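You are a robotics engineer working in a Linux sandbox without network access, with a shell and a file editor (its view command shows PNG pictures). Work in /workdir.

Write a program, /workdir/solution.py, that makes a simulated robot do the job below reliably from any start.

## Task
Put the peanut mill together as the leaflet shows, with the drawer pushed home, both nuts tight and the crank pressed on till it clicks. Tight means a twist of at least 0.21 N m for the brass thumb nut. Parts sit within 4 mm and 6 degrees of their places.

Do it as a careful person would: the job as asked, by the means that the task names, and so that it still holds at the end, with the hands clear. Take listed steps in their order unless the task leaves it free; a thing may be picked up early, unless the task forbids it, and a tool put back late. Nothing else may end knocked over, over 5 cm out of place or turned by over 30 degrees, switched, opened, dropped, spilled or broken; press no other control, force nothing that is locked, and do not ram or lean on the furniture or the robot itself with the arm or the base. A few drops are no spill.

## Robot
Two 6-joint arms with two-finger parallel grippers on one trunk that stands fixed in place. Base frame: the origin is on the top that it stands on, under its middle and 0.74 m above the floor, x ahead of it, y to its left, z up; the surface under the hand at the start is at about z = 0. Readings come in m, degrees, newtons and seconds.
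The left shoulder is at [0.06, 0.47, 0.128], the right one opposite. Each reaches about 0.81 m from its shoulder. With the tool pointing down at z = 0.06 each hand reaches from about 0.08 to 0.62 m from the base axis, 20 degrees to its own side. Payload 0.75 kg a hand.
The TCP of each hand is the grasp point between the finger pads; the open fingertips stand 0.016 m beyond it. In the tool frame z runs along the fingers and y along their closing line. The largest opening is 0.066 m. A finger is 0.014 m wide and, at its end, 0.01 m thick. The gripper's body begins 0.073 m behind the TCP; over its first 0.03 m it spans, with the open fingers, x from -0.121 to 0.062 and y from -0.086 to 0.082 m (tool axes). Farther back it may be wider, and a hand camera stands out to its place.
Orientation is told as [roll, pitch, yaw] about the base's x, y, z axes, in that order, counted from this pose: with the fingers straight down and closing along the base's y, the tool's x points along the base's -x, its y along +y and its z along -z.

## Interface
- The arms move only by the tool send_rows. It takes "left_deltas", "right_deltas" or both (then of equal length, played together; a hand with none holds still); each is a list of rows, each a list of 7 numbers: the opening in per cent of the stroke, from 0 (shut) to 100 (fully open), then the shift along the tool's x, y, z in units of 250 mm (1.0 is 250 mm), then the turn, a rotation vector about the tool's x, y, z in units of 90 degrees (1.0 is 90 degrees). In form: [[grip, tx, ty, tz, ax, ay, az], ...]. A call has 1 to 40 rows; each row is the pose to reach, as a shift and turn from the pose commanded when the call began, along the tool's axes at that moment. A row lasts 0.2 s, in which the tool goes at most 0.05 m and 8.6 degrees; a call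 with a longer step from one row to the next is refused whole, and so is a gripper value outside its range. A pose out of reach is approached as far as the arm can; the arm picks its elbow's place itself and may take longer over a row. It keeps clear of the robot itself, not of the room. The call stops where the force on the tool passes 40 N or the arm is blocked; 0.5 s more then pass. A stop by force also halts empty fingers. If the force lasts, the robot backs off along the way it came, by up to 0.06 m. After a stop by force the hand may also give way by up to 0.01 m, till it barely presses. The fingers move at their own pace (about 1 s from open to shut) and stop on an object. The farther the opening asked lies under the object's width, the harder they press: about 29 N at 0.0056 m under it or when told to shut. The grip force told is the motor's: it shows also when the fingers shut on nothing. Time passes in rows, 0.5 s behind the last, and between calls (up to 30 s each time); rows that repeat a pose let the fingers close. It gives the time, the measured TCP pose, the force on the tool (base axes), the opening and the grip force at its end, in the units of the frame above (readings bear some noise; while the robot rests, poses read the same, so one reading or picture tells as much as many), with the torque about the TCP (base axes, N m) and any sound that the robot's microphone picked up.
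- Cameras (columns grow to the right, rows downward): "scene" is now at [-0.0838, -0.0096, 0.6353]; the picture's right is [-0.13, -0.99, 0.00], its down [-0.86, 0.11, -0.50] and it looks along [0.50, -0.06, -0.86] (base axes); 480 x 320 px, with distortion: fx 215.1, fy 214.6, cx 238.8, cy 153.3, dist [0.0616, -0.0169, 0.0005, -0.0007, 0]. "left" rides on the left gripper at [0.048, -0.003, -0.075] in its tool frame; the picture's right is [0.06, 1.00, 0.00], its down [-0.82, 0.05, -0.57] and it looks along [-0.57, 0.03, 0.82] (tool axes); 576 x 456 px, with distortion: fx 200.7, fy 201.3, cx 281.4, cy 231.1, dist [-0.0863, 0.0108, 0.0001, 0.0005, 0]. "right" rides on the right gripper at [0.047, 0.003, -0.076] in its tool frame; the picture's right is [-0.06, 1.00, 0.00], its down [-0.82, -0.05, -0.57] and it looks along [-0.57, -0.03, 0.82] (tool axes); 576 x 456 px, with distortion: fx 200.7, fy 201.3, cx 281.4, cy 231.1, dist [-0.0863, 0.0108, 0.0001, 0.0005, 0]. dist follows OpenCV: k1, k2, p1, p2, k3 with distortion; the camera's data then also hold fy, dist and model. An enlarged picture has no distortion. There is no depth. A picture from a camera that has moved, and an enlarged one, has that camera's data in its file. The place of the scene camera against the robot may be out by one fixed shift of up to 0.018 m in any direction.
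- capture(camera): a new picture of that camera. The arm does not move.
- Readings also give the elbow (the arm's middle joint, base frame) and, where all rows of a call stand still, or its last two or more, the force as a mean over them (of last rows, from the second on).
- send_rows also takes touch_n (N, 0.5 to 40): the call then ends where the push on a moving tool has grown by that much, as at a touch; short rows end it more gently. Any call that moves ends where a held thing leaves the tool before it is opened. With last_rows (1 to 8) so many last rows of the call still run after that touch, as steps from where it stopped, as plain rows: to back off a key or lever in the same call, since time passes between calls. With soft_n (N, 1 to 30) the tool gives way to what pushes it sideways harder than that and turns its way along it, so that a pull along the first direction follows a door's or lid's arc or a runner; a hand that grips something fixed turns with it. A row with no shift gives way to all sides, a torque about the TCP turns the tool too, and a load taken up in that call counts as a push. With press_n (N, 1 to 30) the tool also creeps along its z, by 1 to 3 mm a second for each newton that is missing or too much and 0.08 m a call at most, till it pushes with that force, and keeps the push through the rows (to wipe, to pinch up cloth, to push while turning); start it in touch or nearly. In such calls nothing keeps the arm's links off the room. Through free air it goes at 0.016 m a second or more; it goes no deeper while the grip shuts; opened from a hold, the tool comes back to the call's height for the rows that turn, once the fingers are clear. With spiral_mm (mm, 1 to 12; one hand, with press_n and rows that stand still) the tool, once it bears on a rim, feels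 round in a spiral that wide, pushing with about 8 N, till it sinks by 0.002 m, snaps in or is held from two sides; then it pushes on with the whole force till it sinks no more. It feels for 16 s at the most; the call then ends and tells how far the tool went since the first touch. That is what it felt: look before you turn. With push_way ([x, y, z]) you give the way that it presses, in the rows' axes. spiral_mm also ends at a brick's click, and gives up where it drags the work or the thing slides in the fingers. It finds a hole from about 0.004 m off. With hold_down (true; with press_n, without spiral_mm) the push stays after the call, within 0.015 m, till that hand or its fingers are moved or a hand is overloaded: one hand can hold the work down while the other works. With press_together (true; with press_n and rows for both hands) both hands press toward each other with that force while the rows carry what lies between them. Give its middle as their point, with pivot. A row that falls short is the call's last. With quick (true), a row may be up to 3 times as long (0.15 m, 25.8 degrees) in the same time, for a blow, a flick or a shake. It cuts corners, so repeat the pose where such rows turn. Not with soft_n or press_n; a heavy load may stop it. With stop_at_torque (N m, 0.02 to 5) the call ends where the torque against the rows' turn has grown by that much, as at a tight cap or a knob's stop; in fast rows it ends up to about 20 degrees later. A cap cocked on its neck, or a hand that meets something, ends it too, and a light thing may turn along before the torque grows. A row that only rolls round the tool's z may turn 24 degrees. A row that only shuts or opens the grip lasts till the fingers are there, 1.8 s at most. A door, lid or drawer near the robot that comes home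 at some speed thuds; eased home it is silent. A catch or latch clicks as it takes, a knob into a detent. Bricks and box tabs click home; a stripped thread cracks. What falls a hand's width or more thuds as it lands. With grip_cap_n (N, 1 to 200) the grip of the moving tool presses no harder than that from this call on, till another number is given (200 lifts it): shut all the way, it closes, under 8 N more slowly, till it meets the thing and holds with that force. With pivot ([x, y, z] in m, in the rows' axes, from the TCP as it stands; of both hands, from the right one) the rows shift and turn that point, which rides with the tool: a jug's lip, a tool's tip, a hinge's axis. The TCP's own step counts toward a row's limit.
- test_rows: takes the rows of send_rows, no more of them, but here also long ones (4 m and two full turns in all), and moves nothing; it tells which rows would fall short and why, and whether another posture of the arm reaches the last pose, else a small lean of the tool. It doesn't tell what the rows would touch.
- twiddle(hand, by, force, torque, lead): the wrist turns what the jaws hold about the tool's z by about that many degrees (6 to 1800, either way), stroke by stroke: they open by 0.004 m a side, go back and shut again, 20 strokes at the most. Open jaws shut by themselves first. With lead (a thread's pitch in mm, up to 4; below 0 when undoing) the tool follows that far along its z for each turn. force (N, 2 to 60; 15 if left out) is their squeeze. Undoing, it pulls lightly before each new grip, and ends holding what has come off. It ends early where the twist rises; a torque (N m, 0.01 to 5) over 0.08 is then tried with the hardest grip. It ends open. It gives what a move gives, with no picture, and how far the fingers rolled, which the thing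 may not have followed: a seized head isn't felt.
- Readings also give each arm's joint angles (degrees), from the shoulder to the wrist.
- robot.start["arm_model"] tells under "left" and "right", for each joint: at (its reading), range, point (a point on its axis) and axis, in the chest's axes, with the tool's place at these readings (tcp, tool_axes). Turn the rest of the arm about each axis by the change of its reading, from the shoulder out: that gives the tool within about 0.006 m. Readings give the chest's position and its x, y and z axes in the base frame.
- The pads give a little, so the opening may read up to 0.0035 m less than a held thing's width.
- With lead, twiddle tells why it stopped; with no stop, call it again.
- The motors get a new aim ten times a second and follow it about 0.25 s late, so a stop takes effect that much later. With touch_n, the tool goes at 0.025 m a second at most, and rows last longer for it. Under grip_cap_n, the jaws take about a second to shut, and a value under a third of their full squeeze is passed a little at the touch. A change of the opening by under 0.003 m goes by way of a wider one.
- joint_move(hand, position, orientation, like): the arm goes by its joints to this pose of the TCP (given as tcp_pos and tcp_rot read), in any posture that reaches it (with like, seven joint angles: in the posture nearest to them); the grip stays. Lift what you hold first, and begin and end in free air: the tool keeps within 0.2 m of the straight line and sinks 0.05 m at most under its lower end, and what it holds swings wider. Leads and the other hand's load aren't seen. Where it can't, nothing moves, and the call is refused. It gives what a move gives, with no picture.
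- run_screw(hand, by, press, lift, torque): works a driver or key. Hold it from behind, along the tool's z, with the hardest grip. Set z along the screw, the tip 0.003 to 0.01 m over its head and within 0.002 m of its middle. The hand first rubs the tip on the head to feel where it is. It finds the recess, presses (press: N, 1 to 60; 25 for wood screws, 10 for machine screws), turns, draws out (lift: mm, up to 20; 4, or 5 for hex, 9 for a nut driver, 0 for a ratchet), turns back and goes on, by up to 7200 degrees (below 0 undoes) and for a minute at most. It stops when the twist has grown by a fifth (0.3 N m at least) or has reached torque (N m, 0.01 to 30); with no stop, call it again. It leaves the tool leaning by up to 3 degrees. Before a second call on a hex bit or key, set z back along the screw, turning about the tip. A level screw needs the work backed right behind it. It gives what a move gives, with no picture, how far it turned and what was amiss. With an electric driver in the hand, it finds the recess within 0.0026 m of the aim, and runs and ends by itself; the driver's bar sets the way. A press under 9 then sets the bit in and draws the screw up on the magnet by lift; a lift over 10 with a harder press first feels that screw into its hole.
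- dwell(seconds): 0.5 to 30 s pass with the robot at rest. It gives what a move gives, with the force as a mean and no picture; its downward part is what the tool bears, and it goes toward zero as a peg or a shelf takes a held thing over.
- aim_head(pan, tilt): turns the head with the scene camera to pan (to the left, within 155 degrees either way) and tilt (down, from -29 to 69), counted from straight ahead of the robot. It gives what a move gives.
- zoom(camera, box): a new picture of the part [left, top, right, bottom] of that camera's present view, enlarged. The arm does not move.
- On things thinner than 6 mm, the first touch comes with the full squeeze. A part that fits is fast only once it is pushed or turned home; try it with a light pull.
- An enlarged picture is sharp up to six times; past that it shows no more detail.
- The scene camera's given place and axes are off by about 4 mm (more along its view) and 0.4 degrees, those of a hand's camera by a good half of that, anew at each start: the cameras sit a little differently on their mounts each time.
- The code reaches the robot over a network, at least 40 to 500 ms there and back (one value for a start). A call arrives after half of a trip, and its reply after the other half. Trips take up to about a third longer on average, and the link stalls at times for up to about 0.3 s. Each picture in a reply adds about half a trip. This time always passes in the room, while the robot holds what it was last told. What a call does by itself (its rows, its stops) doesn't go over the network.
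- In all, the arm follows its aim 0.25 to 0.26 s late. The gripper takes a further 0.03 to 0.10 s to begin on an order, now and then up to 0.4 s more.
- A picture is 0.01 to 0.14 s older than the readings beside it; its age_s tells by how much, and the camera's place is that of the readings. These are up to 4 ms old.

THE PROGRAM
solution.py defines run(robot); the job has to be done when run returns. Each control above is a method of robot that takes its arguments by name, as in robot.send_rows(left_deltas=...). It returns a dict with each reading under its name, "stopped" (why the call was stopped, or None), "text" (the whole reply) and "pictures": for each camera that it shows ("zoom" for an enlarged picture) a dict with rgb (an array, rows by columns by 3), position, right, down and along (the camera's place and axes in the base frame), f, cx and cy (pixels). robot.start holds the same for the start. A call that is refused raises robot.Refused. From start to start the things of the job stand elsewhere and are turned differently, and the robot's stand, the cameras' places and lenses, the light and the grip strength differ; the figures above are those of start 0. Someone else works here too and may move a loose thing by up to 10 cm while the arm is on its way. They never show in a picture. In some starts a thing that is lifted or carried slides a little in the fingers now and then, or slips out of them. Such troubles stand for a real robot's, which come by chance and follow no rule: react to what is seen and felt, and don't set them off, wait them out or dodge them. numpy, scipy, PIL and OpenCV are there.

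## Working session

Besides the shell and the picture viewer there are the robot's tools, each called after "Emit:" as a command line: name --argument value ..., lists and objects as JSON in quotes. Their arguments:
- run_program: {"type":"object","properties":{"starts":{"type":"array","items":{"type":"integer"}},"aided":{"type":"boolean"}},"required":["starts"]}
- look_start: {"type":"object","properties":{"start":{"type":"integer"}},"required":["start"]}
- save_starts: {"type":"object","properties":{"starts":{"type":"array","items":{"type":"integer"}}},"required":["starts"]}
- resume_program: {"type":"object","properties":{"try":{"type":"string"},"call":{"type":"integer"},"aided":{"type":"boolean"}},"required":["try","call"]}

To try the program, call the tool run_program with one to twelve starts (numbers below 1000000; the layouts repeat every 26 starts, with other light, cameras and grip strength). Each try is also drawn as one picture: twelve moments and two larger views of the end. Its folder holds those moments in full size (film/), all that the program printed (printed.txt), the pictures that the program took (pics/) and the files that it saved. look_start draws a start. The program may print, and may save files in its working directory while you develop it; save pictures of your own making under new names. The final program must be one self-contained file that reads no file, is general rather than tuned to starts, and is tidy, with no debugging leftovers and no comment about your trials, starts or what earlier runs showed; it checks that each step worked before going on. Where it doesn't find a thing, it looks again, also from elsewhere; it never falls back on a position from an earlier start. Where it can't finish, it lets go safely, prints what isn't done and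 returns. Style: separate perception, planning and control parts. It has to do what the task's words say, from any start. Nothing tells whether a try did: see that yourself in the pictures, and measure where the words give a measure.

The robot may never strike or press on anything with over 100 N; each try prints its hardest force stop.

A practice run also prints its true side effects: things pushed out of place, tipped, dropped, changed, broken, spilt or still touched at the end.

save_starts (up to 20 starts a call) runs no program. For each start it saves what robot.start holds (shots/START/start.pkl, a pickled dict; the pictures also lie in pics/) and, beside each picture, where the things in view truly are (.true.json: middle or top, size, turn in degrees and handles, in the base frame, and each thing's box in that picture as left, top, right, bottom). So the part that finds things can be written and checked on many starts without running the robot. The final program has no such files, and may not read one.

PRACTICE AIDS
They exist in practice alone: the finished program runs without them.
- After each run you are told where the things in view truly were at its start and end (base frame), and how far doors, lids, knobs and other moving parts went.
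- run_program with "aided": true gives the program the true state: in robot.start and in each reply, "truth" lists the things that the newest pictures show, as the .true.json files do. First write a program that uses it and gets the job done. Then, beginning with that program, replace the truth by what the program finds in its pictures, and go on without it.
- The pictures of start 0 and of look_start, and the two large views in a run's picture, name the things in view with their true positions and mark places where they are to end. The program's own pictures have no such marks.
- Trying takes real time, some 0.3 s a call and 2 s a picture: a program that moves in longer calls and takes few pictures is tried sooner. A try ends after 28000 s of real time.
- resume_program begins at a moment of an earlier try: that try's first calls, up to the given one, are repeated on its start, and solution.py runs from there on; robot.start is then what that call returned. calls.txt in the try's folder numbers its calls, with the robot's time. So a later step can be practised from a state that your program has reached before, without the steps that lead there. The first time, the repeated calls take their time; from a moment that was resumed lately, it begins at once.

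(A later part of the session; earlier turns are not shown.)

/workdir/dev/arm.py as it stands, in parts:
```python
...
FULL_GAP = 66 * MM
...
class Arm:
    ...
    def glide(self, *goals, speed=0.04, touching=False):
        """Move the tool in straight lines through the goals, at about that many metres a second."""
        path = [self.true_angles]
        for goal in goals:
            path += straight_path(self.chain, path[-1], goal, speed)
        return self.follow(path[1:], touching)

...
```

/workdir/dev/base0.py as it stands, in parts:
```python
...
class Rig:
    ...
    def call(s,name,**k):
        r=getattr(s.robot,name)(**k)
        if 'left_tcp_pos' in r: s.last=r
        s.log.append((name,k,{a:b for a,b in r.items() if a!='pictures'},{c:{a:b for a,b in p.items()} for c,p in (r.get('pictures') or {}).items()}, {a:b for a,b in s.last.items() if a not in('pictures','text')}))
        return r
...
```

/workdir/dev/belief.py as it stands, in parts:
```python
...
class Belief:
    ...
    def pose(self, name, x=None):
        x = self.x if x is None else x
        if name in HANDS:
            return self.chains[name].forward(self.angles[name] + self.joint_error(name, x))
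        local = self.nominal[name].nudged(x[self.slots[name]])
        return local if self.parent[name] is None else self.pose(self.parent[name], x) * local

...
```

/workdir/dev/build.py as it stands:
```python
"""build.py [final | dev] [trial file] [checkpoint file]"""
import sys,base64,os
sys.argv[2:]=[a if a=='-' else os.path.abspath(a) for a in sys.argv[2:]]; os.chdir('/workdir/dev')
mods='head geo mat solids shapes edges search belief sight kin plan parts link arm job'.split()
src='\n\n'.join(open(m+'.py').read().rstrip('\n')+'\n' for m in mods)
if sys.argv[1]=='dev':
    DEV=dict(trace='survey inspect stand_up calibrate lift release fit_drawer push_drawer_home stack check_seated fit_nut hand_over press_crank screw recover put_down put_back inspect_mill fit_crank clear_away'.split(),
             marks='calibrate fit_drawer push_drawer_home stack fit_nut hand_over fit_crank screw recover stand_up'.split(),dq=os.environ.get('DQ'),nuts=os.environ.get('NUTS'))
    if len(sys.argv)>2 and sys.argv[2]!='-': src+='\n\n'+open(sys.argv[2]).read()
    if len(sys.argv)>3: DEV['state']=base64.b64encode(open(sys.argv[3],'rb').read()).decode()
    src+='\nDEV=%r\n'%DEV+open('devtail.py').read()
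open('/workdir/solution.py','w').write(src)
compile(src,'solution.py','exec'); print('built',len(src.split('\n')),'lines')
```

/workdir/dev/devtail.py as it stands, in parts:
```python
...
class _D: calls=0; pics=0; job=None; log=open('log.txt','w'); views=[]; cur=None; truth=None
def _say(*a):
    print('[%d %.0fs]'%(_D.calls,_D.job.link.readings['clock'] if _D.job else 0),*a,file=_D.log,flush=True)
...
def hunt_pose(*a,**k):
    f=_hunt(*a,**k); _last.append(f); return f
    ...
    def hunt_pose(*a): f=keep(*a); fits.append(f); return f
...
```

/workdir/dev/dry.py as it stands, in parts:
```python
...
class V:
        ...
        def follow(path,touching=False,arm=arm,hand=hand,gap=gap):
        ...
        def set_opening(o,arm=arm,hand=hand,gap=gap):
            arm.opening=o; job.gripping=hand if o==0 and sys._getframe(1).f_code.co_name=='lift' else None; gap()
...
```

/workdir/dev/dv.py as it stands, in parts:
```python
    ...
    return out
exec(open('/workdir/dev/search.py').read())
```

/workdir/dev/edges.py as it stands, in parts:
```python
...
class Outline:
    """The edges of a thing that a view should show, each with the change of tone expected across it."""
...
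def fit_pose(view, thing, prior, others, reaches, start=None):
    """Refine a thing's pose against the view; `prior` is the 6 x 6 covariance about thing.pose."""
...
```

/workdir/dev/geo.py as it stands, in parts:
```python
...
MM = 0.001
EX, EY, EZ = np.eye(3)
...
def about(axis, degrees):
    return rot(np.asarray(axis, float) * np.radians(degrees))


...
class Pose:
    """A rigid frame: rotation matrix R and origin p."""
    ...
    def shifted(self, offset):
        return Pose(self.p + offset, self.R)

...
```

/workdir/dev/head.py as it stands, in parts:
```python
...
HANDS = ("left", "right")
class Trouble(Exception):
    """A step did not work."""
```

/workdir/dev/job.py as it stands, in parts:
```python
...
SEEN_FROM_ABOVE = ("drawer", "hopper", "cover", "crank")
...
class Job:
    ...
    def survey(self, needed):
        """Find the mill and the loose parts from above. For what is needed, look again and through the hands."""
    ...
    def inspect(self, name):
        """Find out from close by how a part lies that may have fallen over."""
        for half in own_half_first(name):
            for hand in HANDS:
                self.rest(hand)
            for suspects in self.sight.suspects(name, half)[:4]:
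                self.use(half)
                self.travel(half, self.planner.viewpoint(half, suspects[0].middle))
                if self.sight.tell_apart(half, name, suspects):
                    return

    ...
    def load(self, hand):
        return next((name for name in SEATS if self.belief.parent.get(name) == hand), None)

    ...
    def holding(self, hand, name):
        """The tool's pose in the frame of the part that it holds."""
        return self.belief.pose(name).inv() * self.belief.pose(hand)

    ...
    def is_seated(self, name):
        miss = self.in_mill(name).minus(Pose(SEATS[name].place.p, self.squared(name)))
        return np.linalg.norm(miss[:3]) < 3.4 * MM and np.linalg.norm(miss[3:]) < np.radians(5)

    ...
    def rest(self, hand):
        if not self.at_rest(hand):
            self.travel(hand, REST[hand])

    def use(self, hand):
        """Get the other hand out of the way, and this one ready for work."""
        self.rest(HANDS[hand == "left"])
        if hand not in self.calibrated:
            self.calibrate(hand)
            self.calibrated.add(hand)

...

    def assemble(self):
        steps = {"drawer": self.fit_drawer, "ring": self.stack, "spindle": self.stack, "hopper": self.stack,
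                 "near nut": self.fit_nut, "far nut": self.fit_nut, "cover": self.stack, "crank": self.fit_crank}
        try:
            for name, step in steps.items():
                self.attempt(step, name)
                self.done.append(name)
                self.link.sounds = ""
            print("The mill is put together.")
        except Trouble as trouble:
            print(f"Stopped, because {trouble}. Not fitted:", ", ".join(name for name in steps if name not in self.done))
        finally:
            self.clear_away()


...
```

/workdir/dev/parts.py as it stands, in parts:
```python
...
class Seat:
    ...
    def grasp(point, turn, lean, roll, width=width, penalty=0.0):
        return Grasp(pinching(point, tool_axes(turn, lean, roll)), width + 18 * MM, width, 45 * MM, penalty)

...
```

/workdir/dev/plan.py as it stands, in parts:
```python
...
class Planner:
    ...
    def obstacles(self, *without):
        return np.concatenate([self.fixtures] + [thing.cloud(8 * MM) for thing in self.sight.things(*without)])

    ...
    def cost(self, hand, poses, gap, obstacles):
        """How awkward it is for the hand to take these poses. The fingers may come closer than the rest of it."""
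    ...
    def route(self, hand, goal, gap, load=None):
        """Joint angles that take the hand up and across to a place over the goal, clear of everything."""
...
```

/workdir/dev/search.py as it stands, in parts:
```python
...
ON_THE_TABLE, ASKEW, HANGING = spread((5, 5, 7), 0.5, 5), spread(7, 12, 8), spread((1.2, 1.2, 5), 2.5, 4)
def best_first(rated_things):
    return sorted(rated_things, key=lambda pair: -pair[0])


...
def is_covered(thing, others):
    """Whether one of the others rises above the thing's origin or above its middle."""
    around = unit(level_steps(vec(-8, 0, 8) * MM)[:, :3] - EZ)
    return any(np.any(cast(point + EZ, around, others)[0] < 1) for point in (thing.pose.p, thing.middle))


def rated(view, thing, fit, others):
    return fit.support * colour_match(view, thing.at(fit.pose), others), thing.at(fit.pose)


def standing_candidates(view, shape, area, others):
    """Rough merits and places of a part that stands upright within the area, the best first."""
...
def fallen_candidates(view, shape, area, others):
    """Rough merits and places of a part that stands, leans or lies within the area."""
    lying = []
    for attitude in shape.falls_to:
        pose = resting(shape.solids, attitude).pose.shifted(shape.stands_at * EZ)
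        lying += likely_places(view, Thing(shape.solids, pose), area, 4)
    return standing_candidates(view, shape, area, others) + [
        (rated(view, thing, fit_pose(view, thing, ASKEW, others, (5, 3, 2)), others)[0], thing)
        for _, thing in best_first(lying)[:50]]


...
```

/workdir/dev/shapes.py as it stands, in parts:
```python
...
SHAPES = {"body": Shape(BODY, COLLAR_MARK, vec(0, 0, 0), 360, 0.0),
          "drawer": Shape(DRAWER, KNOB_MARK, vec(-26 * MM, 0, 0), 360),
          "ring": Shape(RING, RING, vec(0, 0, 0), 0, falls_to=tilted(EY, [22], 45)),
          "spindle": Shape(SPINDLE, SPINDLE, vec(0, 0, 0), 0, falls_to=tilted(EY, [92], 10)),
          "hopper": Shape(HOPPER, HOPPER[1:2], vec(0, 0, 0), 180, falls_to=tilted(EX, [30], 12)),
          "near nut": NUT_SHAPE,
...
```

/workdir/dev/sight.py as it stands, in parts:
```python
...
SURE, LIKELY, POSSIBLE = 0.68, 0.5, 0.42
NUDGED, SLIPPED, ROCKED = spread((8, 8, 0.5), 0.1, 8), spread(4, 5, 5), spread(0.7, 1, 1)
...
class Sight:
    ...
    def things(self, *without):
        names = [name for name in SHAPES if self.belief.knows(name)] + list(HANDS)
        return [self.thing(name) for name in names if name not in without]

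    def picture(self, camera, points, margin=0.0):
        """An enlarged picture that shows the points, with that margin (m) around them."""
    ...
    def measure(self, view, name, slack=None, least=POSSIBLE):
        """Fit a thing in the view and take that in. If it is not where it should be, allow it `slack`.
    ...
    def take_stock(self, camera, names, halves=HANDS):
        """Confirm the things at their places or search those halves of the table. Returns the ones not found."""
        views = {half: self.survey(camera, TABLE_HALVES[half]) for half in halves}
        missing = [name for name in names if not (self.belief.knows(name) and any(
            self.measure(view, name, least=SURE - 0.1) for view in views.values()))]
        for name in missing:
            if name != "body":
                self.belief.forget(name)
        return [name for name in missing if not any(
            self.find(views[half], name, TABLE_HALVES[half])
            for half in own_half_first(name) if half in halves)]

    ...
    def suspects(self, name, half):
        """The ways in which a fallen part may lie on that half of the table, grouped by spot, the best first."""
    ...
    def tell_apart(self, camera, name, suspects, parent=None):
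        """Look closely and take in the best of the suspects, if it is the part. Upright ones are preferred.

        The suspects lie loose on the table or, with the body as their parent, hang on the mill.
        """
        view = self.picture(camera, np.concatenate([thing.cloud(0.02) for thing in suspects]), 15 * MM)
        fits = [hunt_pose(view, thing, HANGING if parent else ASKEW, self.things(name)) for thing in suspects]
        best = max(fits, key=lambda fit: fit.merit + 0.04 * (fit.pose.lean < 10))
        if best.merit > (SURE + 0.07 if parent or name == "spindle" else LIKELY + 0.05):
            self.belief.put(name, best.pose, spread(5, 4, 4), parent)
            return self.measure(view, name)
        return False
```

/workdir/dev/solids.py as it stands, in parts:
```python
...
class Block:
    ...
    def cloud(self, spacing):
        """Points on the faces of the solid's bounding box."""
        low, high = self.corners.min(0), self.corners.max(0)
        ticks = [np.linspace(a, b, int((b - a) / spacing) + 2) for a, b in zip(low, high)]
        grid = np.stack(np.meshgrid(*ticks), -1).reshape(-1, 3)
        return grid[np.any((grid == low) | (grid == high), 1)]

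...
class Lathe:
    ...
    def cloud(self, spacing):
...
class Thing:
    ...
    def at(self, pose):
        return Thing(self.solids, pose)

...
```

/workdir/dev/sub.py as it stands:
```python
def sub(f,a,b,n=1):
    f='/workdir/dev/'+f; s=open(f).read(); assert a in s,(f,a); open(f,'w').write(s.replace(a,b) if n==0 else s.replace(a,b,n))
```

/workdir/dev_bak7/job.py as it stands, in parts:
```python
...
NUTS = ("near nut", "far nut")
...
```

```bash
cd /workdir; ./lg 044 0 999 190 | grep -av "body OK\|checkpoint" | tail -90
```

```text
[291 1032s] see scene body FAIL 0.39/438 moved [0 0 -0] [0 0 -0]
[291 1032s] see scene crank OK 0.84/185 moved [0.4 -0.7 0.1] [0 0 -0] in mill [-135.4 -315.5 4.5] [-0.1 0 10.1]
[293 1032s] see scene body FAIL 0.37/577 moved [0 0 -0] [0 0 0]
[293 1032s] see scene body FAIL 0.39/438 moved [0 0 -0] [0 0 0]
[294 1087s] send_rows {} stops so far: 1, the hardest at 46 N 
[294 1087s] move l 207.0 to [200 220 268] err [4.5 -16.6 0.9] [0 -0.7 0.2] F [-2 6 -4] gap 43.9
[295 1089s] send_rows {} stops so far: 1, the hardest at 46 N 
[295 1089s] move l 25.5 to [200 220 250] err [-2.1 -1.3 -0.3] [-0.3 -0.3 -0.2] F [2 -4 3] gap 43.9
[297 1093s] send_rows {} stops so far: 1, the hardest at 46 N 
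[297 1093s] move l 205.9 to [300 400 258] err [-14.3 7.4 -1.4] [-0.6 0.4 -0.1] F [-3 0 -3] gap 43.9
[298 1095s] send_rows {} stops so far: 1, the hardest at 46 N 
[298 1095s] move l 23.1 to [300 400 240] err [0.3 0.6 -0.7] [-0.2 0.2 -0.4] F [0 1 1] gap 43.9
[298 1095s] --- press_crank ['right', 'crank']
[298 1095s] --- lift ['right', 'crank']
[299 1099s] send_rows {} stops so far: 1, the hardest at 46 N 
[299 1099s] move r 297.4 to [58 -269 87] err [-0.2 -0.7 1] [-0.2 0.1 -0.5] F [0 -1 1] gap 49.9
[300 1101s] send_rows {} stops so far: 1, the hardest at 46 N 
[300 1101s] move r 19.0 to [58 -269 69] err [-0.2 0.4 -0.5] [0.3 -0.2 -0.1] F [0 2 2] gap 49.9
[301 1101s] see right crank OK 0.60/170 0.63/169 moved [-0.5 0.7 1.3] [0 0 0.1] in mill [-135.8 -315.2 5.5] [-0.1 0 10.1]
[302 1106s] send_rows {} stops so far: 1, the hardest at 46 N 
[302 1106s] move r 17.1 to [58 -263 53] err [0.4 0.1 0] [0.1 0.2 0.4] F [-2 1 3] gap 49.9
[303 1106s] see right crank OK 0.64/146 0.69/146 moved [0 0.1 0.1] [0 0 -0] in mill [-135.8 -315.1 5.6] [-0.1 0 10.1]
[304 1111s] send_rows {} stops so far: 1, the hardest at 46 N 
[304 1111s] move r T 27.3 to [58 -254 27] err [-0.1 -0.8 0.2] [0 0 -0.3] F [0 2 3] gap 49.9
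[305 1113s] send_rows {} stops so far: 1, the hardest at 46 N 
[305 1113s] grip r 0 gap 25.3 force 32.7
[306 1115s] send_rows {} stops so far: 1, the hardest at 46 N 
[306 1115s] move r 30.0 to [58 -255 57] err [-0.1 -1.2 0] [-0.1 -0.4 -0.1] F [2 0 -6] gap 25.3 [-135.6 -316.3 35.7] [-0.2 -0.4 10]
[307 1122s] send_rows {} stops so far: 1, the hardest at 46 N 
[307 1122s] move r 394.6 to [247 30 252] err [0.7 3.2 -10.8] [-0.7 0.3 0.5] F [-4 -7 -5] gap 25.3 [0.4 2.3 219.2] [-0.8 0.2 0.5]
[308 1123s] send_rows {} stops so far: 1, the hardest at 46 N 
[308 1123s] move r 8.0 to [247 30 234] err [0.7 0.2 -3.4] [-0.5 0.2 -0.4] F [3 9 2] gap 25.3 [0.9 -0.7 208.6] [-0.5 0.1 -0.4]
[309 1123s] see right body FAIL 0.23/34 0.23/33 moved [0 0 0] [0 0 0]
[309 1123s] see right cover FAIL 0.08/83 0.08/80 moved [0 0 0] [0 0 0] in mill [0.5 -0.1 145] [0 0.1 80.1]
[309 1123s] see right spindle FAIL 0.00/0 0.00/0 moved [0 0 0] [0 0 0] in mill [0.2 -0.3 76.2] [0.2 -0.2 139.5]
[309 1123s] see right crank OK 0.74/100 moved [-0.1 0 0.3] [1.3 -0.2 -0.4] in mill [0.7 -1.2 209.1] [0.8 0.1 -0.8]
[310 1123s] see scene cover FAIL 0.14/189 0.14/189 moved [0 0 0] [0 0 -0] in mill [0.5 -0.1 145] [0 0.1 80.1]
[310 1123s] see scene spindle FAIL 0.66/17 0.88/19 moved [0 0 0] [0 0 -0] in mill [0.2 -0.3 76.2] [0.2 -0.2 139.5]
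[310 1123s] see scene crank OK 0.87/109 moved [-0.6 1.4 -0.2] [0.3 0.1 0.1] in mill [0 9.4 208.9] [1.1 0.2 -0.3]
[311 1135s] send_rows {} stops so far: 1, the hardest at 46 N 
[311 1135s] move r 13.8 to [245 21 221] err [1.4 -1.2 -0.2] [0.1 0 0.1] F [4 8 1] gap 25.3 [1.9 -1.6 198.8] [0.1 0 0.1]
[312 1135s] see right cover FAIL 0.06/91 0.07/91 moved [0 0 0] [0 0 -0] in mill [0.5 -0.1 144.9] [0 0.1 80.1]
[312 1135s] see right spindle FAIL 0.00/0 0.00/0 moved [0 0 0] [0 0 -0] in mill [0.2 -0.3 76.2] [0.2 -0.2 139.5]
[312 1135s] see right crank OK 0.74/100 moved [0 0.1 0] [0.1 0.1 -0] in mill [1.9 -2.2 199.3] [0.2 -0.1 0.1]
[313 1135s] see scene cover FAIL 0.12/180 0.12/180 moved [0 0 -0] [0 0 -0] in mill [0.5 -0.1 144.9] [0 0.1 80.1]
[313 1135s] see scene spindle FAIL 0.91/9 moved [0 0 -0] [0 0 0] in mill [0.2 -0.3 76.2] [0.2 -0.2 139.5]
[313 1135s] see scene crank OK 0.85/106 moved [-0.2 -0.2 -0.6] [-0.1 0.1 -0] in mill [1.8 -2.4 198.7] [0.1 0 0.1]
[314 1143s] send_rows {} stops so far: 1, the hardest at 46 N 
[314 1143s] move r T 10.9 to [245 21 210] err [0.3 0 5.1] [0.4 -0.1 0.1] F [3 6 4] gap 25.3 [0.7 -0.5 193.1] [0.4 0 0.1]
[315 1143s] see right cover FAIL 0.04/85 0.02/84 moved [0 0 0] [0 0 -0] in mill [0.5 -0.1 144.9] [0 0.1 80.1]
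[315 1143s] see right spindle FAIL 0.00/0 0.00/0 moved [0 0 0] [0 0 0] in mill [0.2 -0.3 76.2] [0.2 -0.2 139.5]
[315 1143s] see right crank OK 0.74/100 moved [0 0 0] [0 0 -0] in mill [0.8 -1 193.6] [0.4 -0.2 -0]
[316 1143s] see scene cover FAIL 0.12/154 0.12/154 moved [0 0 -0] [0 0 0] in mill [0.5 -0.1 144.9] [0 0.1 80.1]
[316 1143s] see scene spindle FAIL 0.00/0 0.00/0 moved [0 0 -0] [0 0 0] in mill [0.2 -0.3 76.2] [0.2 -0.2 139.5]
[316 1143s] see scene crank OK 0.83/101 moved [0 0.3 -0] [0.1 0 -0] in mill [0.7 -0.7 193.6] [0.4 -0.2 -0]
[317 1154s] send_rows {} stops so far: 1, the hardest at 46 N 
[317 1154s] move r T 3.0 to [245 21 212] err [-0.8 0.6 0.8] [0.2 0.1 0.1] F [2 1 -0] gap 25.3 [-0.7 -0.2 191.4] [0.2 0.2 0.1]
[318 1154s] see right cover FAIL 0.03/84 0.03/84 moved [0 0 0] [0 0 -0] in mill [0.5 -0.1 144.9] [0 0.1 80.1]
[318 1154s] see right spindle FAIL 0.00/0 0.00/0 moved [0 0 0] [0 0 -0] in mill [0.2 -0.3 76.2] [0.2 -0.2 139.5]
[318 1154s] see right crank OK 0.75/98 moved [0 0 0] [0 0 -0] in mill [-1 -0.4 191.8] [0.1 0 0.1]
[319 1154s] see scene cover FAIL 0.12/144 0.12/144 moved [0 0 -0] [0 0 -0] in mill [0.5 -0.1 144.9] [0 0.1 80.1]
[319 1154s] see scene spindle FAIL 0.00/0 0.00/0 moved [0 0 -0] [0 0 -0] in mill [0.2 -0.3 76.2] [0.2 -0.2 139.5]
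[319 1154s] see scene crank OK 0.83/104 moved [0 0.1 -0.1] [0 0 -0] in mill [-1 -0.3 191.7] [0.1 0 0.1]
[320 1167s] send_rows {} stops so far: 1, the hardest at 46 N 
[320 1167s] move r T 3.3 to [245 21 211] err [-0.2 -0.7 0.8] [-0.2 0.4 -0] F [3 7 1] gap 25.3 [0.1 -1.6 189.5] [-0.3 0.4 -0]
[321 1167s] see right cover FAIL 0.03/81 0.03/82 moved [0 0 0] [0 0 0] in mill [0.5 -0.1 144.9] [0 0.1 80.1]
[321 1167s] see right spindle FAIL 0.00/0 0.00/0 moved [0 0 0] [0 0 0] in mill [0.2 -0.3 76.2] [0.2 -0.2 139.5]
[321 1167s] see right crank OK 0.72/100 moved [0 0 0] [0 0 -0] in mill [0.1 -2.2 189.6] [-0.3 0.3 -0]
[322 1167s] see scene cover FAIL 0.12/146 0.12/146 moved [0 0 -0] [0 0 -0] in mill [0.5 -0.1 144.9] [0 0.1 80.1]
[322 1167s] see scene spindle FAIL 0.00/0 0.00/0 moved [0 0 -0] [0 0 -0] in mill [0.2 -0.3 76.2] [0.2 -0.2 139.5]
[322 1167s] see scene crank OK 0.82/104 moved [0 0.1 0] [0 0 -0] in mill [0 -2.1 189.5] [-0.3 0.3 -0]
[323 1175s] send_rows {} stops so far: 1, the hardest at 46 N 
[323 1175s] move r T 9.6 to [245 21 202] err [-0.6 -0.2 1.6] [0.1 0.4 -0.1] F [2 4 2] gap 25.3 [-0.4 -1 181.6] [0 0.4 -0.1]
[324 1177s] send_rows {} heard: snap / stops so far: 1, the hardest at 46 N 
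[324 1177s] move r T 5.6 to [245 21 198] err [-1 -0.1 3.4] [0.2 0.3 -0.1] F [3 6 3] gap 25.3 [-0.8 -1 179.4] [0.2 0.4 -0.1]
[325 1178s] send_rows {} stops so far: 1, the hardest at 46 N 
[325 1178s] move r T 1.1 to [245 21 202] err [-1.3 -1.1 -0.8] [-0.1 0.4 -0] F [-3 -8 -4] gap 25.3 [-1 -2.1 179.1] [-0.1 0.4 -0]
[325 1178s] --- release ['right', 'crank', 'body']
[326 1179s] send_rows {} stops so far: 1, the hardest at 46 N 
[326 1179s] grip r 42 gap 41.0 force 0.1
[327 1182s] send_rows {} stops so far: 1, the hardest at 46 N 
[327 1182s] move r 45.0 to [242 7 247] err [-0.9 -0.6 3] [0.4 -0.2 0.1] F [0 0 -3] gap 41.0
[327 1182s] --- check_seated ['right', 'crank']
[328 1182s] see right crank OK 0.50/173 0.59/171 moved [-0.8 -2.1 2.4] [-0.1 -0.1 0.4] in mill [-0.3 -2.1 180.4] [-0.1 -0.1 0.4]
[328 1182s] --- clear_away []
[329 1192s] send_rows {} stops so far: 1, the hardest at 46 N 
[329 1192s] move r 372.1 to [300 -360 285] err [-1.1 -0.1 4.5] [0.1 -0.6 -0] F [2 1 2] gap 41.0
[330 1194s] send_rows {} stops so far: 1, the hardest at 46 N 
[330 1194s] move r 49.6 to [300 -360 240] err [0.1 0.4 0.5] [0.6 0.1 -0.1] F [2 1 2] gap 41.0
[330 1194s] real time 593
```

View /workdir/runs/044_start59/film.png

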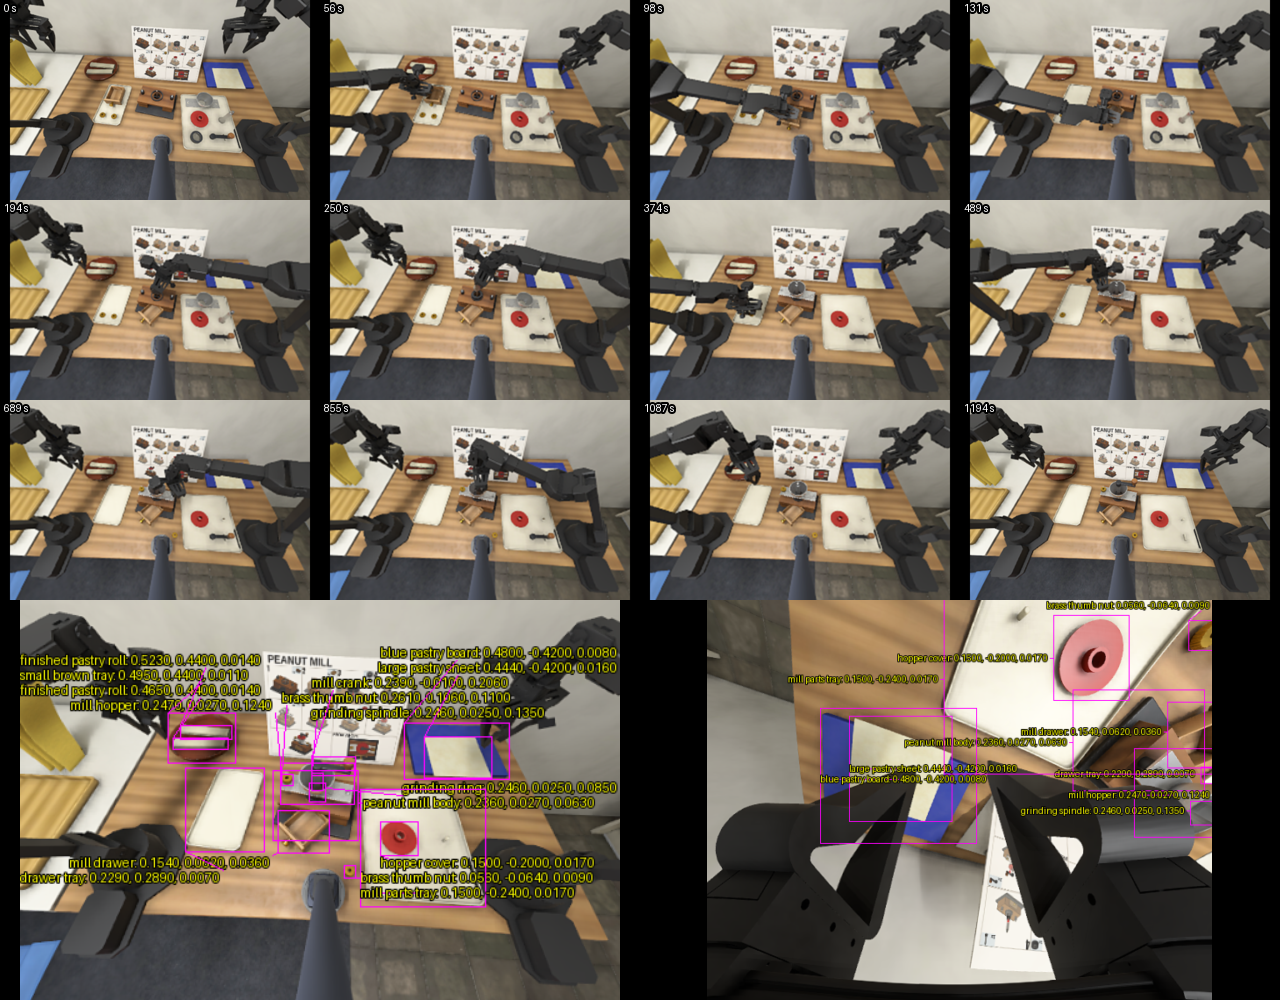

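```bash
cd /workdir; ./lg 044 0 292 170 | grep -av "body OK\|checkpoint" | head -40; cat runs/044_start59/printed.txt | head; ls runs/044_start59 | head -50 | tr '\n' ' '; sed -n '20,24p;262,268p' runs/044_start59/calls.txt; sed -n '20,24p' runs/040_start59/calls.txt
```

```text
[264 867s] --- press_crank ['right', 'crank']
[265 872s] send_rows {} stops so far: 1, the hardest at 46 N 
[265 872s] move r 354.9 to [248 31 251] err [-128 -388 54.5] [-6 20 -173.8] F [1 2 2] gap 0.0 [-59.1 -403.2 285] [-9.1 18.5 -173.8]
[266 878s] send_rows {} right hand out of reach, approached as far as the arm can: row 26 (row 26: the arm would meet the robot's body; short by 0.009 m and 4.0 degrees) 
[266 878s] move r 415.0 to [248 31 233] err [-127.8 -486.7 -93] [-29.1 5.9 -100.2] F [0 2 2] gap 0.0 [-45.1 -509.5 121] [-29.5 0.6 -100.3]
[266 878s] !!! trouble in press_crank : the right arm fell short
[266 878s] !!! trouble in fit_crank : the right arm fell short
[267 878s] truth {'name': 'mill crank', 'centre': [0.06, -0.287, 0.031], 'yaw': -90.0, 'tilt': 0, 'foot_top_z': [0.004, 0.058]}
[268 880s] send_rows {} stops so far: 1, the hardest at 46 N 
[268 880s] grip r 12 gap 10.4 force 0.1
[269 886s] send_rows {} stops so far: 1, the hardest at 46 N 
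[269 886s] move r 30.0 to [123 -443 167] err [194.2 348.8 -16] [-7.8 18 173.8] F [-2 -4 -1] gap 12.2
[270 892s] send_rows {} stops so far: 1, the hardest at 46 N 
[270 892s] move r 287.1 to [300 -360 258] err [-1.5 -0.1 4.3] [0.1 -0.8 0.7] F [1 1 -2] gap 12.2
[271 894s] send_rows {} stops so far: 1, the hardest at 46 N 
[271 894s] move r 22.4 to [300 -360 240] err [0.9 0.3 0.2] [0.2 -0.2 0.1] F [0 0 2] gap 12.2
[271 894s] --- survey ['crank']
[273 894s] see scene body FAIL 0.38/577 moved [0 0 -0] [0 0 -0]
[273 894s] see scene body FAIL 0.39/438 moved [0 0 -0] [0 0 -0]
[273 894s] see scene crank OK 0.84/184 moved [0.4 -0.6 0.1] [0 0 -0] in mill [-135.4 -315.6 4.4] [0 -0.1 10.1]
[275 894s] see scene body FAIL 0.37/577 moved [0 0 -0] [0 0 0]
[275 894s] see scene body FAIL 0.39/438 moved [0 0 -0] [0 0 0]
[276 948s] send_rows {} stops so far: 1, the hardest at 46 N 
[276 948s] move l 202.9 to [200 220 268] err [-2.4 -7 1.4] [0 -0.9 2.2] F [-2 4 -4] gap 43.9
[277 950s] send_rows {} stops so far: 1, the hardest at 46 N 
[277 950s] move l 20.8 to [200 220 250] err [-0.7 -1.1 0.6] [-0.2 -0.2 -0.3] F [2 -5 2] gap 43.9
[279 954s] send_rows {} stops so far: 1, the hardest at 46 N 
[279 954s] move l 203.8 to [300 400 258] err [-14.2 6.6 -1.6] [-0.6 0.5 -0.5] F [-4 0 -4] gap 43.9
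[280 956s] send_rows {} stops so far: 1, the hardest at 46 N 
[280 956s] move l 22.7 to [300 400 240] err [-0.5 -0.7 0.4] [-0.2 -0.3 0.2] F [0 0 3] gap 43.9
[280 956s] --- inspect ['crank']
[282 990s] send_rows {} stops so far: 1, the hardest at 46 N 
[282 990s] move r 325.4 to [285 -37 208] err [1.9 -0.6 -7.2] [-1 0.3 -0.2] F [-3 -6 -2] gap 12.2
[283 992s] send_rows {} stops so far: 1, the hardest at 46 N 
[283 992s] move r 10.9 to [285 -37 190] err [-1 0.3 0.2] [0.1 0 0.2] F [5 8 3] gap 12.2
[284 992s] see right crank OK 0.77/80 moved [-3.1 0.7 -0.7] [0 0.4 0.3] in mill [84.8 54.4 12.1] [2.2 -99.3 -2.5]
[284 992s] apart crank [312 17 19] 0.96/99 0.70/100 0.69/100 0.25/100 0.13/71 0.10/87 0.09/83 0.08/83
[284 992s] !!! trouble in stand_up : the crank has fallen where it cannot be taken
[284 992s] !!! trouble in recover : the crank has fallen where it cannot be taken
[285 992s] truth {'name': 'mill crank', 'centre': [0.06, -0.287, 0.031], 'yaw': -90.0, 'tilt': 0, 'foot_top_z': [0.004, 0.058]}
The mill is put together.
calls.txt ck264.bin ck266.bin ck284.bin ck298.bin ck330.bin film film.png log.txt pics printed.txt solution.py suspects284.pkl v272.jpg v273.jpg v274.jpg v275.jpg v278.jpg v284.jpg v290.jpg v291.jpg v292.jpg v293.jpg v296.jpg v301.jpg v303.jpg v309.jpg v310.jpg v312.jpg v313.jpg v315.jpg v316.jpg v318.jpg v319.jpg v321.jpg v322.jpg v328.jpg views.pkl 20 76.3 s send_rows
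21 76.5 s zoom
22 81.7 s zoom
23 84.8 s send_rows
24 85.0 s zoom
262 861.8 s send_rows
263 864.4 s send_rows
264 867.2 s send_rows
265 872.2 s send_rows
266 878.3 s send_rows
267 878.5 s capture
268 879.9 s send_rows
20 76.8 s send_rows
21 77.0 s zoom
22 82.2 s zoom
23 85.5 s send_rows
24 85.7 s zoom
```

View /workdir/runs/044_start59/v284.jpg

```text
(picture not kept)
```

```bash
cd /workdir/dev; python3 - <<'EOF'
from sub import sub
sub('search.py','''def rated(view''','''def openness(view, thing, others):
    """One for a thing that is mostly in plain view; less, the more of its outline the others hide."""
    return min(1.0, len(Outline(view, thing, others)) / (0.7 * len(Outline(view, thing)) + 1))


def rated(view''')
sub('search.py','''    return standing_candidates(view, shape, area, others) + [
        (rated(view, thing, fit_pose(view, thing, ASKEW, others, (5, 3, 2)), others)[0], thing)
        for _, thing in best_first(lying)[:50]]
''','''    candidates = standing_candidates(view, shape, area, others) + [
        (rated(view, thing, fit_pose(view, thing, ASKEW, others, (5, 3, 2)), others)[0], thing)
        for _, thing in best_first(lying)[:50]]
    return [(merit * openness(view, thing, others), thing) for merit, thing in candidates]
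''')
sub('search.py','for point in (thing.pose.p, thing.middle))','for point in (thing.pose(12 * MM * EZ), thing.middle))')
sub('search.py',"rises above the thing's origin or above its middle","rises above the thing's foot or above its middle")
sub('sight.py','''        fits = [hunt_pose(view, thing, HANGING if parent else ASKEW, self.things(name)) for thing in suspects]
        best = max(fits, key=lambda fit: fit.merit + 0.04 * (fit.pose.lean < 10))
        if best.merit > (SURE + 0.07 if parent or name == "spindle" else LIKELY + 0.05):
''','''        others = self.things(name)

        def merit(fit):
            return fit.merit * (1.0 if parent else openness(view, suspects[0].at(fit.pose), others))

        best = max((hunt_pose(view, thing, HANGING if parent else ASKEW, others) for thing in suspects),
                   key=lambda fit: merit(fit) + 0.04 * (fit.pose.lean < 10))
        if merit(best) > (SURE + 0.07 if parent or name == "spindle" else LIKELY + 0.05):
''')
sub('sight.py','''            self.measure(view, name, least=SURE - 0.1) for view''','''            self.measure(view, name, NUDGED if name == "body" else None, SURE - 0.1) for view''')
sub('job.py','''                self.use(half)
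                self.travel(half''','''                self.use(half)
                self.arms[half].opening = FULL_GAP
                self.travel(half''')
sub('job.py','''    def assemble(self):
''','''    def out_of_place(self):
        """The parts in view that a last look from above does not find in their places."""
        for hand in HANDS:
            self.rest(hand)
        view = self.sight.picture("scene", np.concatenate([self.sight.thing(name).cloud(0.05) for name in SHAPES]), 0.01)
        self.sight.measure(view, "body", NUDGED)
        return [name for name in SEEN_FROM_ABOVE if not (self.sight.measure(view, name, SLIPPED) and self.is_seated(name))]

    def assemble(self):
''')
sub('job.py','''            print("The mill is put together.")
''','''            doubtful = self.out_of_place()
            print(f"Fitted, but not seen in place: {', '.join(doubtful)}" if doubtful else "The mill is put together.")
''')
EOF
cat > trial_drop.py <<'EOF'
def trial(robot):
    job=Job(robot); job.survey('drawer'); r=np.random.default_rng(int(abs(job.belief.pose('body').p[0])*1e7))
    def tr(name):
        job.link.call('capture',camera='scene'); return [((np.array(t['centre'])*1000).round().tolist(),t['yaw'],t['tilt']) for t in _D.truth if (name.split()[-1] in t['name'].split()[-1])]
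    travel=Job.travel; left=dict(DROPS)
    def dropping(job,hand,goal):
        name=job.load(hand); import sys
        if name is None or not left.get(name) or sys._getframe(2).f_code.co_name in('stand_up','put_back') or sys._getframe(3).f_code.co_name in('stand_up','put_back'): return travel(job,hand,goal)
        left[name]-=1
        arm=job.arms[hand]; path=job.planner.route(hand,goal,arm.gap,name); k=max(1,int(len(path)*r.uniform(.15,.5)))
        arm.follow(path[:k]); P=job.belief.pose(name)
        tilt={'crank':about(P.R[:,1],r.choice([-35,35]))}.get(name,about(about(EZ,r.uniform(0,360))@EX,35 if 'nut' in name else 10))
        to=Pose(P.p,tilt@P.R)*job.holding(hand,name)
        if P.p[2]>.06 and job.planner.cost(hand,[to],.05,job.planner.obstacles(hand,name))<2: arm.glide(to,speed=.1)
        arm.set_opening(job.grasp.opening); arm.glide(arm.pose.shifted(.03*EZ),speed=.1); arm.set_opening(0.0)
        _say('DROP',name,'from',(P.p*1000).round()); raise Trouble('injected drop')
    Job.travel=dropping
    locate=Job.locate
    def located(job,name,*a):
        t=_time.time()
        try: locate(job,name,*a); _say('DROP believed',name,(job.sight.thing(name).middle*1000).round(),round(job.belief.pose(name).lean),'%.0fs'%(_time.time()-t))
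        finally: _say('DROP true',tr(name))
    Job.locate=located
    stand=Job.stand_up
    def stood(job,name): _say('DROP fallen',name,(job.sight.thing(name).middle*1000).round(),round(job.belief.pose(name).lean),tr(name)); stand(job,name)
    Job.stand_up=stood
    Job.screw=lambda *a:None
    seated=Job.check_seated
    Job.check_seated=lambda job,hand,name: None if name in NUTS else seated(job,hand,name)
    job.assemble()
DROPS={'drawer':1,'ring':1,'spindle':1,'hopper':1,'near nut':1,'far nut':1,'cover':1,'crank':1}
EOF
cd ..; python3 dev/build.py dev dev/trial_drop.py; export OMP_NUM_THREADS=1 OPENBLAS_NUM_THREADS=1; python3 dev/dry.py 2,5
```

```text
built 2378 lines
2 st2 [254.  35.] -9 ok ['drawer body 13 fing -3 pole 9', 'ring body 25 fing 2 pole 100', 'ldra c0.3 g30 y-38 l0', 'rspi c0.0 g11', 'lnea c0.0 g27 l0', 'lfar c0.6 g11 l12', 'rfar[ 95. -45.] c0.6 g30 l0']
5 st5 [217.  45.] 8 ok ['drawer body 6 fing -3 pole 12', 'ring body 24 fing 2 pole 100', 'far nut body 8 fing 5 pole 100', 'ldra c0.5 g30 y-38 l12', 'rspi c0.0 g12', 'lnea c0.0 g30 l0', 'lfar c0.1 g13 l0', 'rfar[ 90. -45.] c1.9 g30 l0']
```

Emit:
run_program --starts '[2,4]' --aided true

```text
start 2: the program ran to its end; ended at 90 s after 29 calls; force stops 0; side effects: none; picture: runs/045_start2/film.png
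truly, at the start (base frame, m): peanut mill body middle [0.244, 0.037, 0.063], turned -99.0 degrees; mill drawer middle [0.15, 0.311, 0.027], turned -86.0 degrees; grinding ring middle [0.052, -0.17, 0.015], turned -90.0 degrees; grinding spindle middle [0.15, -0.32, 0.063], turned -90.0 degrees; mill hopper middle [0.25, -0.23, 0.032], turned -90.0 degrees; hopper cover middle [0.15, -0.2, 0.017], turned -90.0 degrees; brass thumb nut middle [0.031, 0.335, 0.013], turned -86.0 degrees; brass thumb nut middle [0.036, 0.271, 0.013], turned -86.0 degrees; mill crank middle [0.06, -0.287, 0.031], turned -90.0 degrees; finished pastry roll middle [0.465, 0.44, 0.014], turned -87.0 degrees; small brown tray middle [0.495, 0.44, 0.011], turned -90.0 degrees; finished pastry roll middle [0.523, 0.44, 0.014], turned -94.0 degrees; large pastry sheet middle [0.444, -0.42, 0.016]; blue pastry board middle [0.48, -0.42, 0.008], turned -90.0 degrees; mill parts tray middle [0.15, -0.24, 0.017], turned -90.0 degrees; drawer tray middle [0.118, 0.308, 0.007], turned -86.0 degrees
truly, at the end (base frame, m): peanut mill body middle [0.244, 0.037, 0.063], turned -99.0 degrees; mill drawer middle [0.141, 0.224, 0.034], turned -89.0 degrees; grinding ring middle [0.052, -0.17, 0.015], turned -90.0 degrees; grinding spindle middle [0.15, -0.32, 0.063], turned -90.0 degrees; mill hopper middle [0.25, -0.23, 0.032], turned -90.0 degrees; hopper cover middle [0.15, -0.2, 0.017], turned -90.0 degrees; brass thumb nut middle [0.031, 0.335, 0.013], turned -86.0 degrees; brass thumb nut middle [0.036, 0.271, 0.013], turned -86.0 degrees; mill crank middle [0.06, -0.287, 0.031], turned -90.0 degrees; large pastry sheet middle [0.444, -0.42, 0.016]; finished pastry roll middle [0.465, 0.44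, 0.014], turned -87.0 degrees; mill parts tray middle [0.15, -0.24, 0.017], turned -90.0 degrees; blue pastry board middle [0.48, -0.42, 0.008], turned -90.0 degrees; small brown tray middle [0.495, 0.44, 0.011], turned -90.0 degrees; drawer tray middle [0.118, 0.308, 0.007], turned -86.0 degrees; finished pastry roll middle [0.523, 0.44, 0.014], turned -94.0 degrees
name,lambda self,*a,**k:f(orig,self,*a,**k))
                                                                ~^^^^^^^^^^^^^^^^^^
TypeError: _() takes from 4 to 5 positional arguments but 6 were given

start 4: the program ran to its end; ended at 75 s after 28 calls; force stops 0; side effects: none; picture: runs/045_start4/film.png
truly, at the start (base frame, m): peanut mill body middle [0.223, 0.073, 0.063], turned -93.0 degrees; mill drawer middle [0.244, 0.319, 0.027], turned -84.0 degrees; grinding ring middle [0.06, -0.163, 0.015], turned -87.0 degrees; grinding spindle middle [0.165, -0.309, 0.063], turned -87.0 degrees; mill hopper middle [0.261, -0.214, 0.032], turned -87.0 degrees; hopper cover middle [0.159, -0.189, 0.017], turned -87.0 degrees; brass thumb nut middle [0.124, 0.338, 0.013], turned -84.0 degrees; brass thumb nut middle [0.131, 0.275, 0.013], turned -84.0 degrees; mill crank middle [0.073, -0.28, 0.031], turned -87.0 degrees; peanut mill leaflet middle [0.508, 0.047, 0.133], turned -94.0 degrees; mill parts tray middle [0.161, -0.229, 0.017], turned -87.0 degrees; large pastry sheet middle [0.444, -0.42, 0.016]; blue pastry board middle [0.48, -0.42, 0.008], turned -90.0 degrees; drawer tray middle [0.212, 0.316, 0.007], turned -84.0 degrees
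truly, at the end (base frame, m): peanut mill body middle [0.223, 0.073, 0.063], turned -93.0 degrees; mill drawer middle [0.243, 0.324, 0.027], turned -83.0 degrees; grinding ring middle [0.06, -0.163, 0.015], turned -87.0 degrees; grinding spindle middle [0.165, -0.309, 0.063], turned -87.0 degrees; mill hopper middle [0.261, -0.214, 0.032], turned -87.0 degrees; hopper cover middle [0.159, -0.189, 0.017], turned -87.0 degrees; brass thumb nut middle [0.124, 0.338, 0.013], turned -84.0 degrees; brass thumb nut middle [0.131, 0.275, 0.013], turned -84.0 degrees; mill crank middle [0.073, -0.28, 0.031], turned -87.0 degrees; drawer tray middle [0.212, 0.316, 0.007], turned -84.0 degrees; large pastry sheet middle [0.444, -0.42, 0.016]; finished pastry roll middle [0.465, 0.44, 0.014], turned -87.0 degrees; mill parts tray middle [0.161, -0.229, 0.017], turned -87.0 degrees; blue pastry board middle [0.48, -0.42, 0.008], turned -90.0 degrees; small brown tray middle [0.495, 0.44, 0.011], turned -90.0 degrees; finished pastry roll middle [0.523, 0.44, 0.014], turned -94.0 degrees
name,lambda self,*a,**k:f(orig,self,*a,**k))
                                                                ~^^^^^^^^^^^^^^^^^^
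TypeError: _() takes from 4 to 5 positional arguments but 6 were given
```

```bash
cd /workdir; for s in 2 4; do grep -a '!!!\|DROP\|apart\|righting\|out of reach\|Error\|real time' runs/045_start$s/log.txt | grep -av "injected" | sed 's/  */ /g' | cut -c1-190; done
```

```text
[21 77s] DROP drawer from [105. 234. 38.]
[29 88s] DROP true [([141.0, 224.0, 34.0], -89.0, 16)]
 try: locate(job,name,*a); _say('DROP believed',name,(job.sight.thing(name).middle*1000).round(),round(job.belief.pose(name).lean),'%.0fs'%(_time.time()-t))
TypeError: _() takes from 4 to 5 positional arguments but 6 were given
[29 88s] real time 157
[20 67s] DROP drawer from [211. 321. 130.]
[28 74s] DROP true [([243.0, 324.0, 27.0], -83.0, 0)]
 try: locate(job,name,*a); _say('DROP believed',name,(job.sight.thing(name).middle*1000).round(),round(job.belief.pose(name).lean),'%.0fs'%(_time.time()-t))
TypeError: _() takes from 4 to 5 positional arguments but 6 were given
[28 74s] real time 142
```

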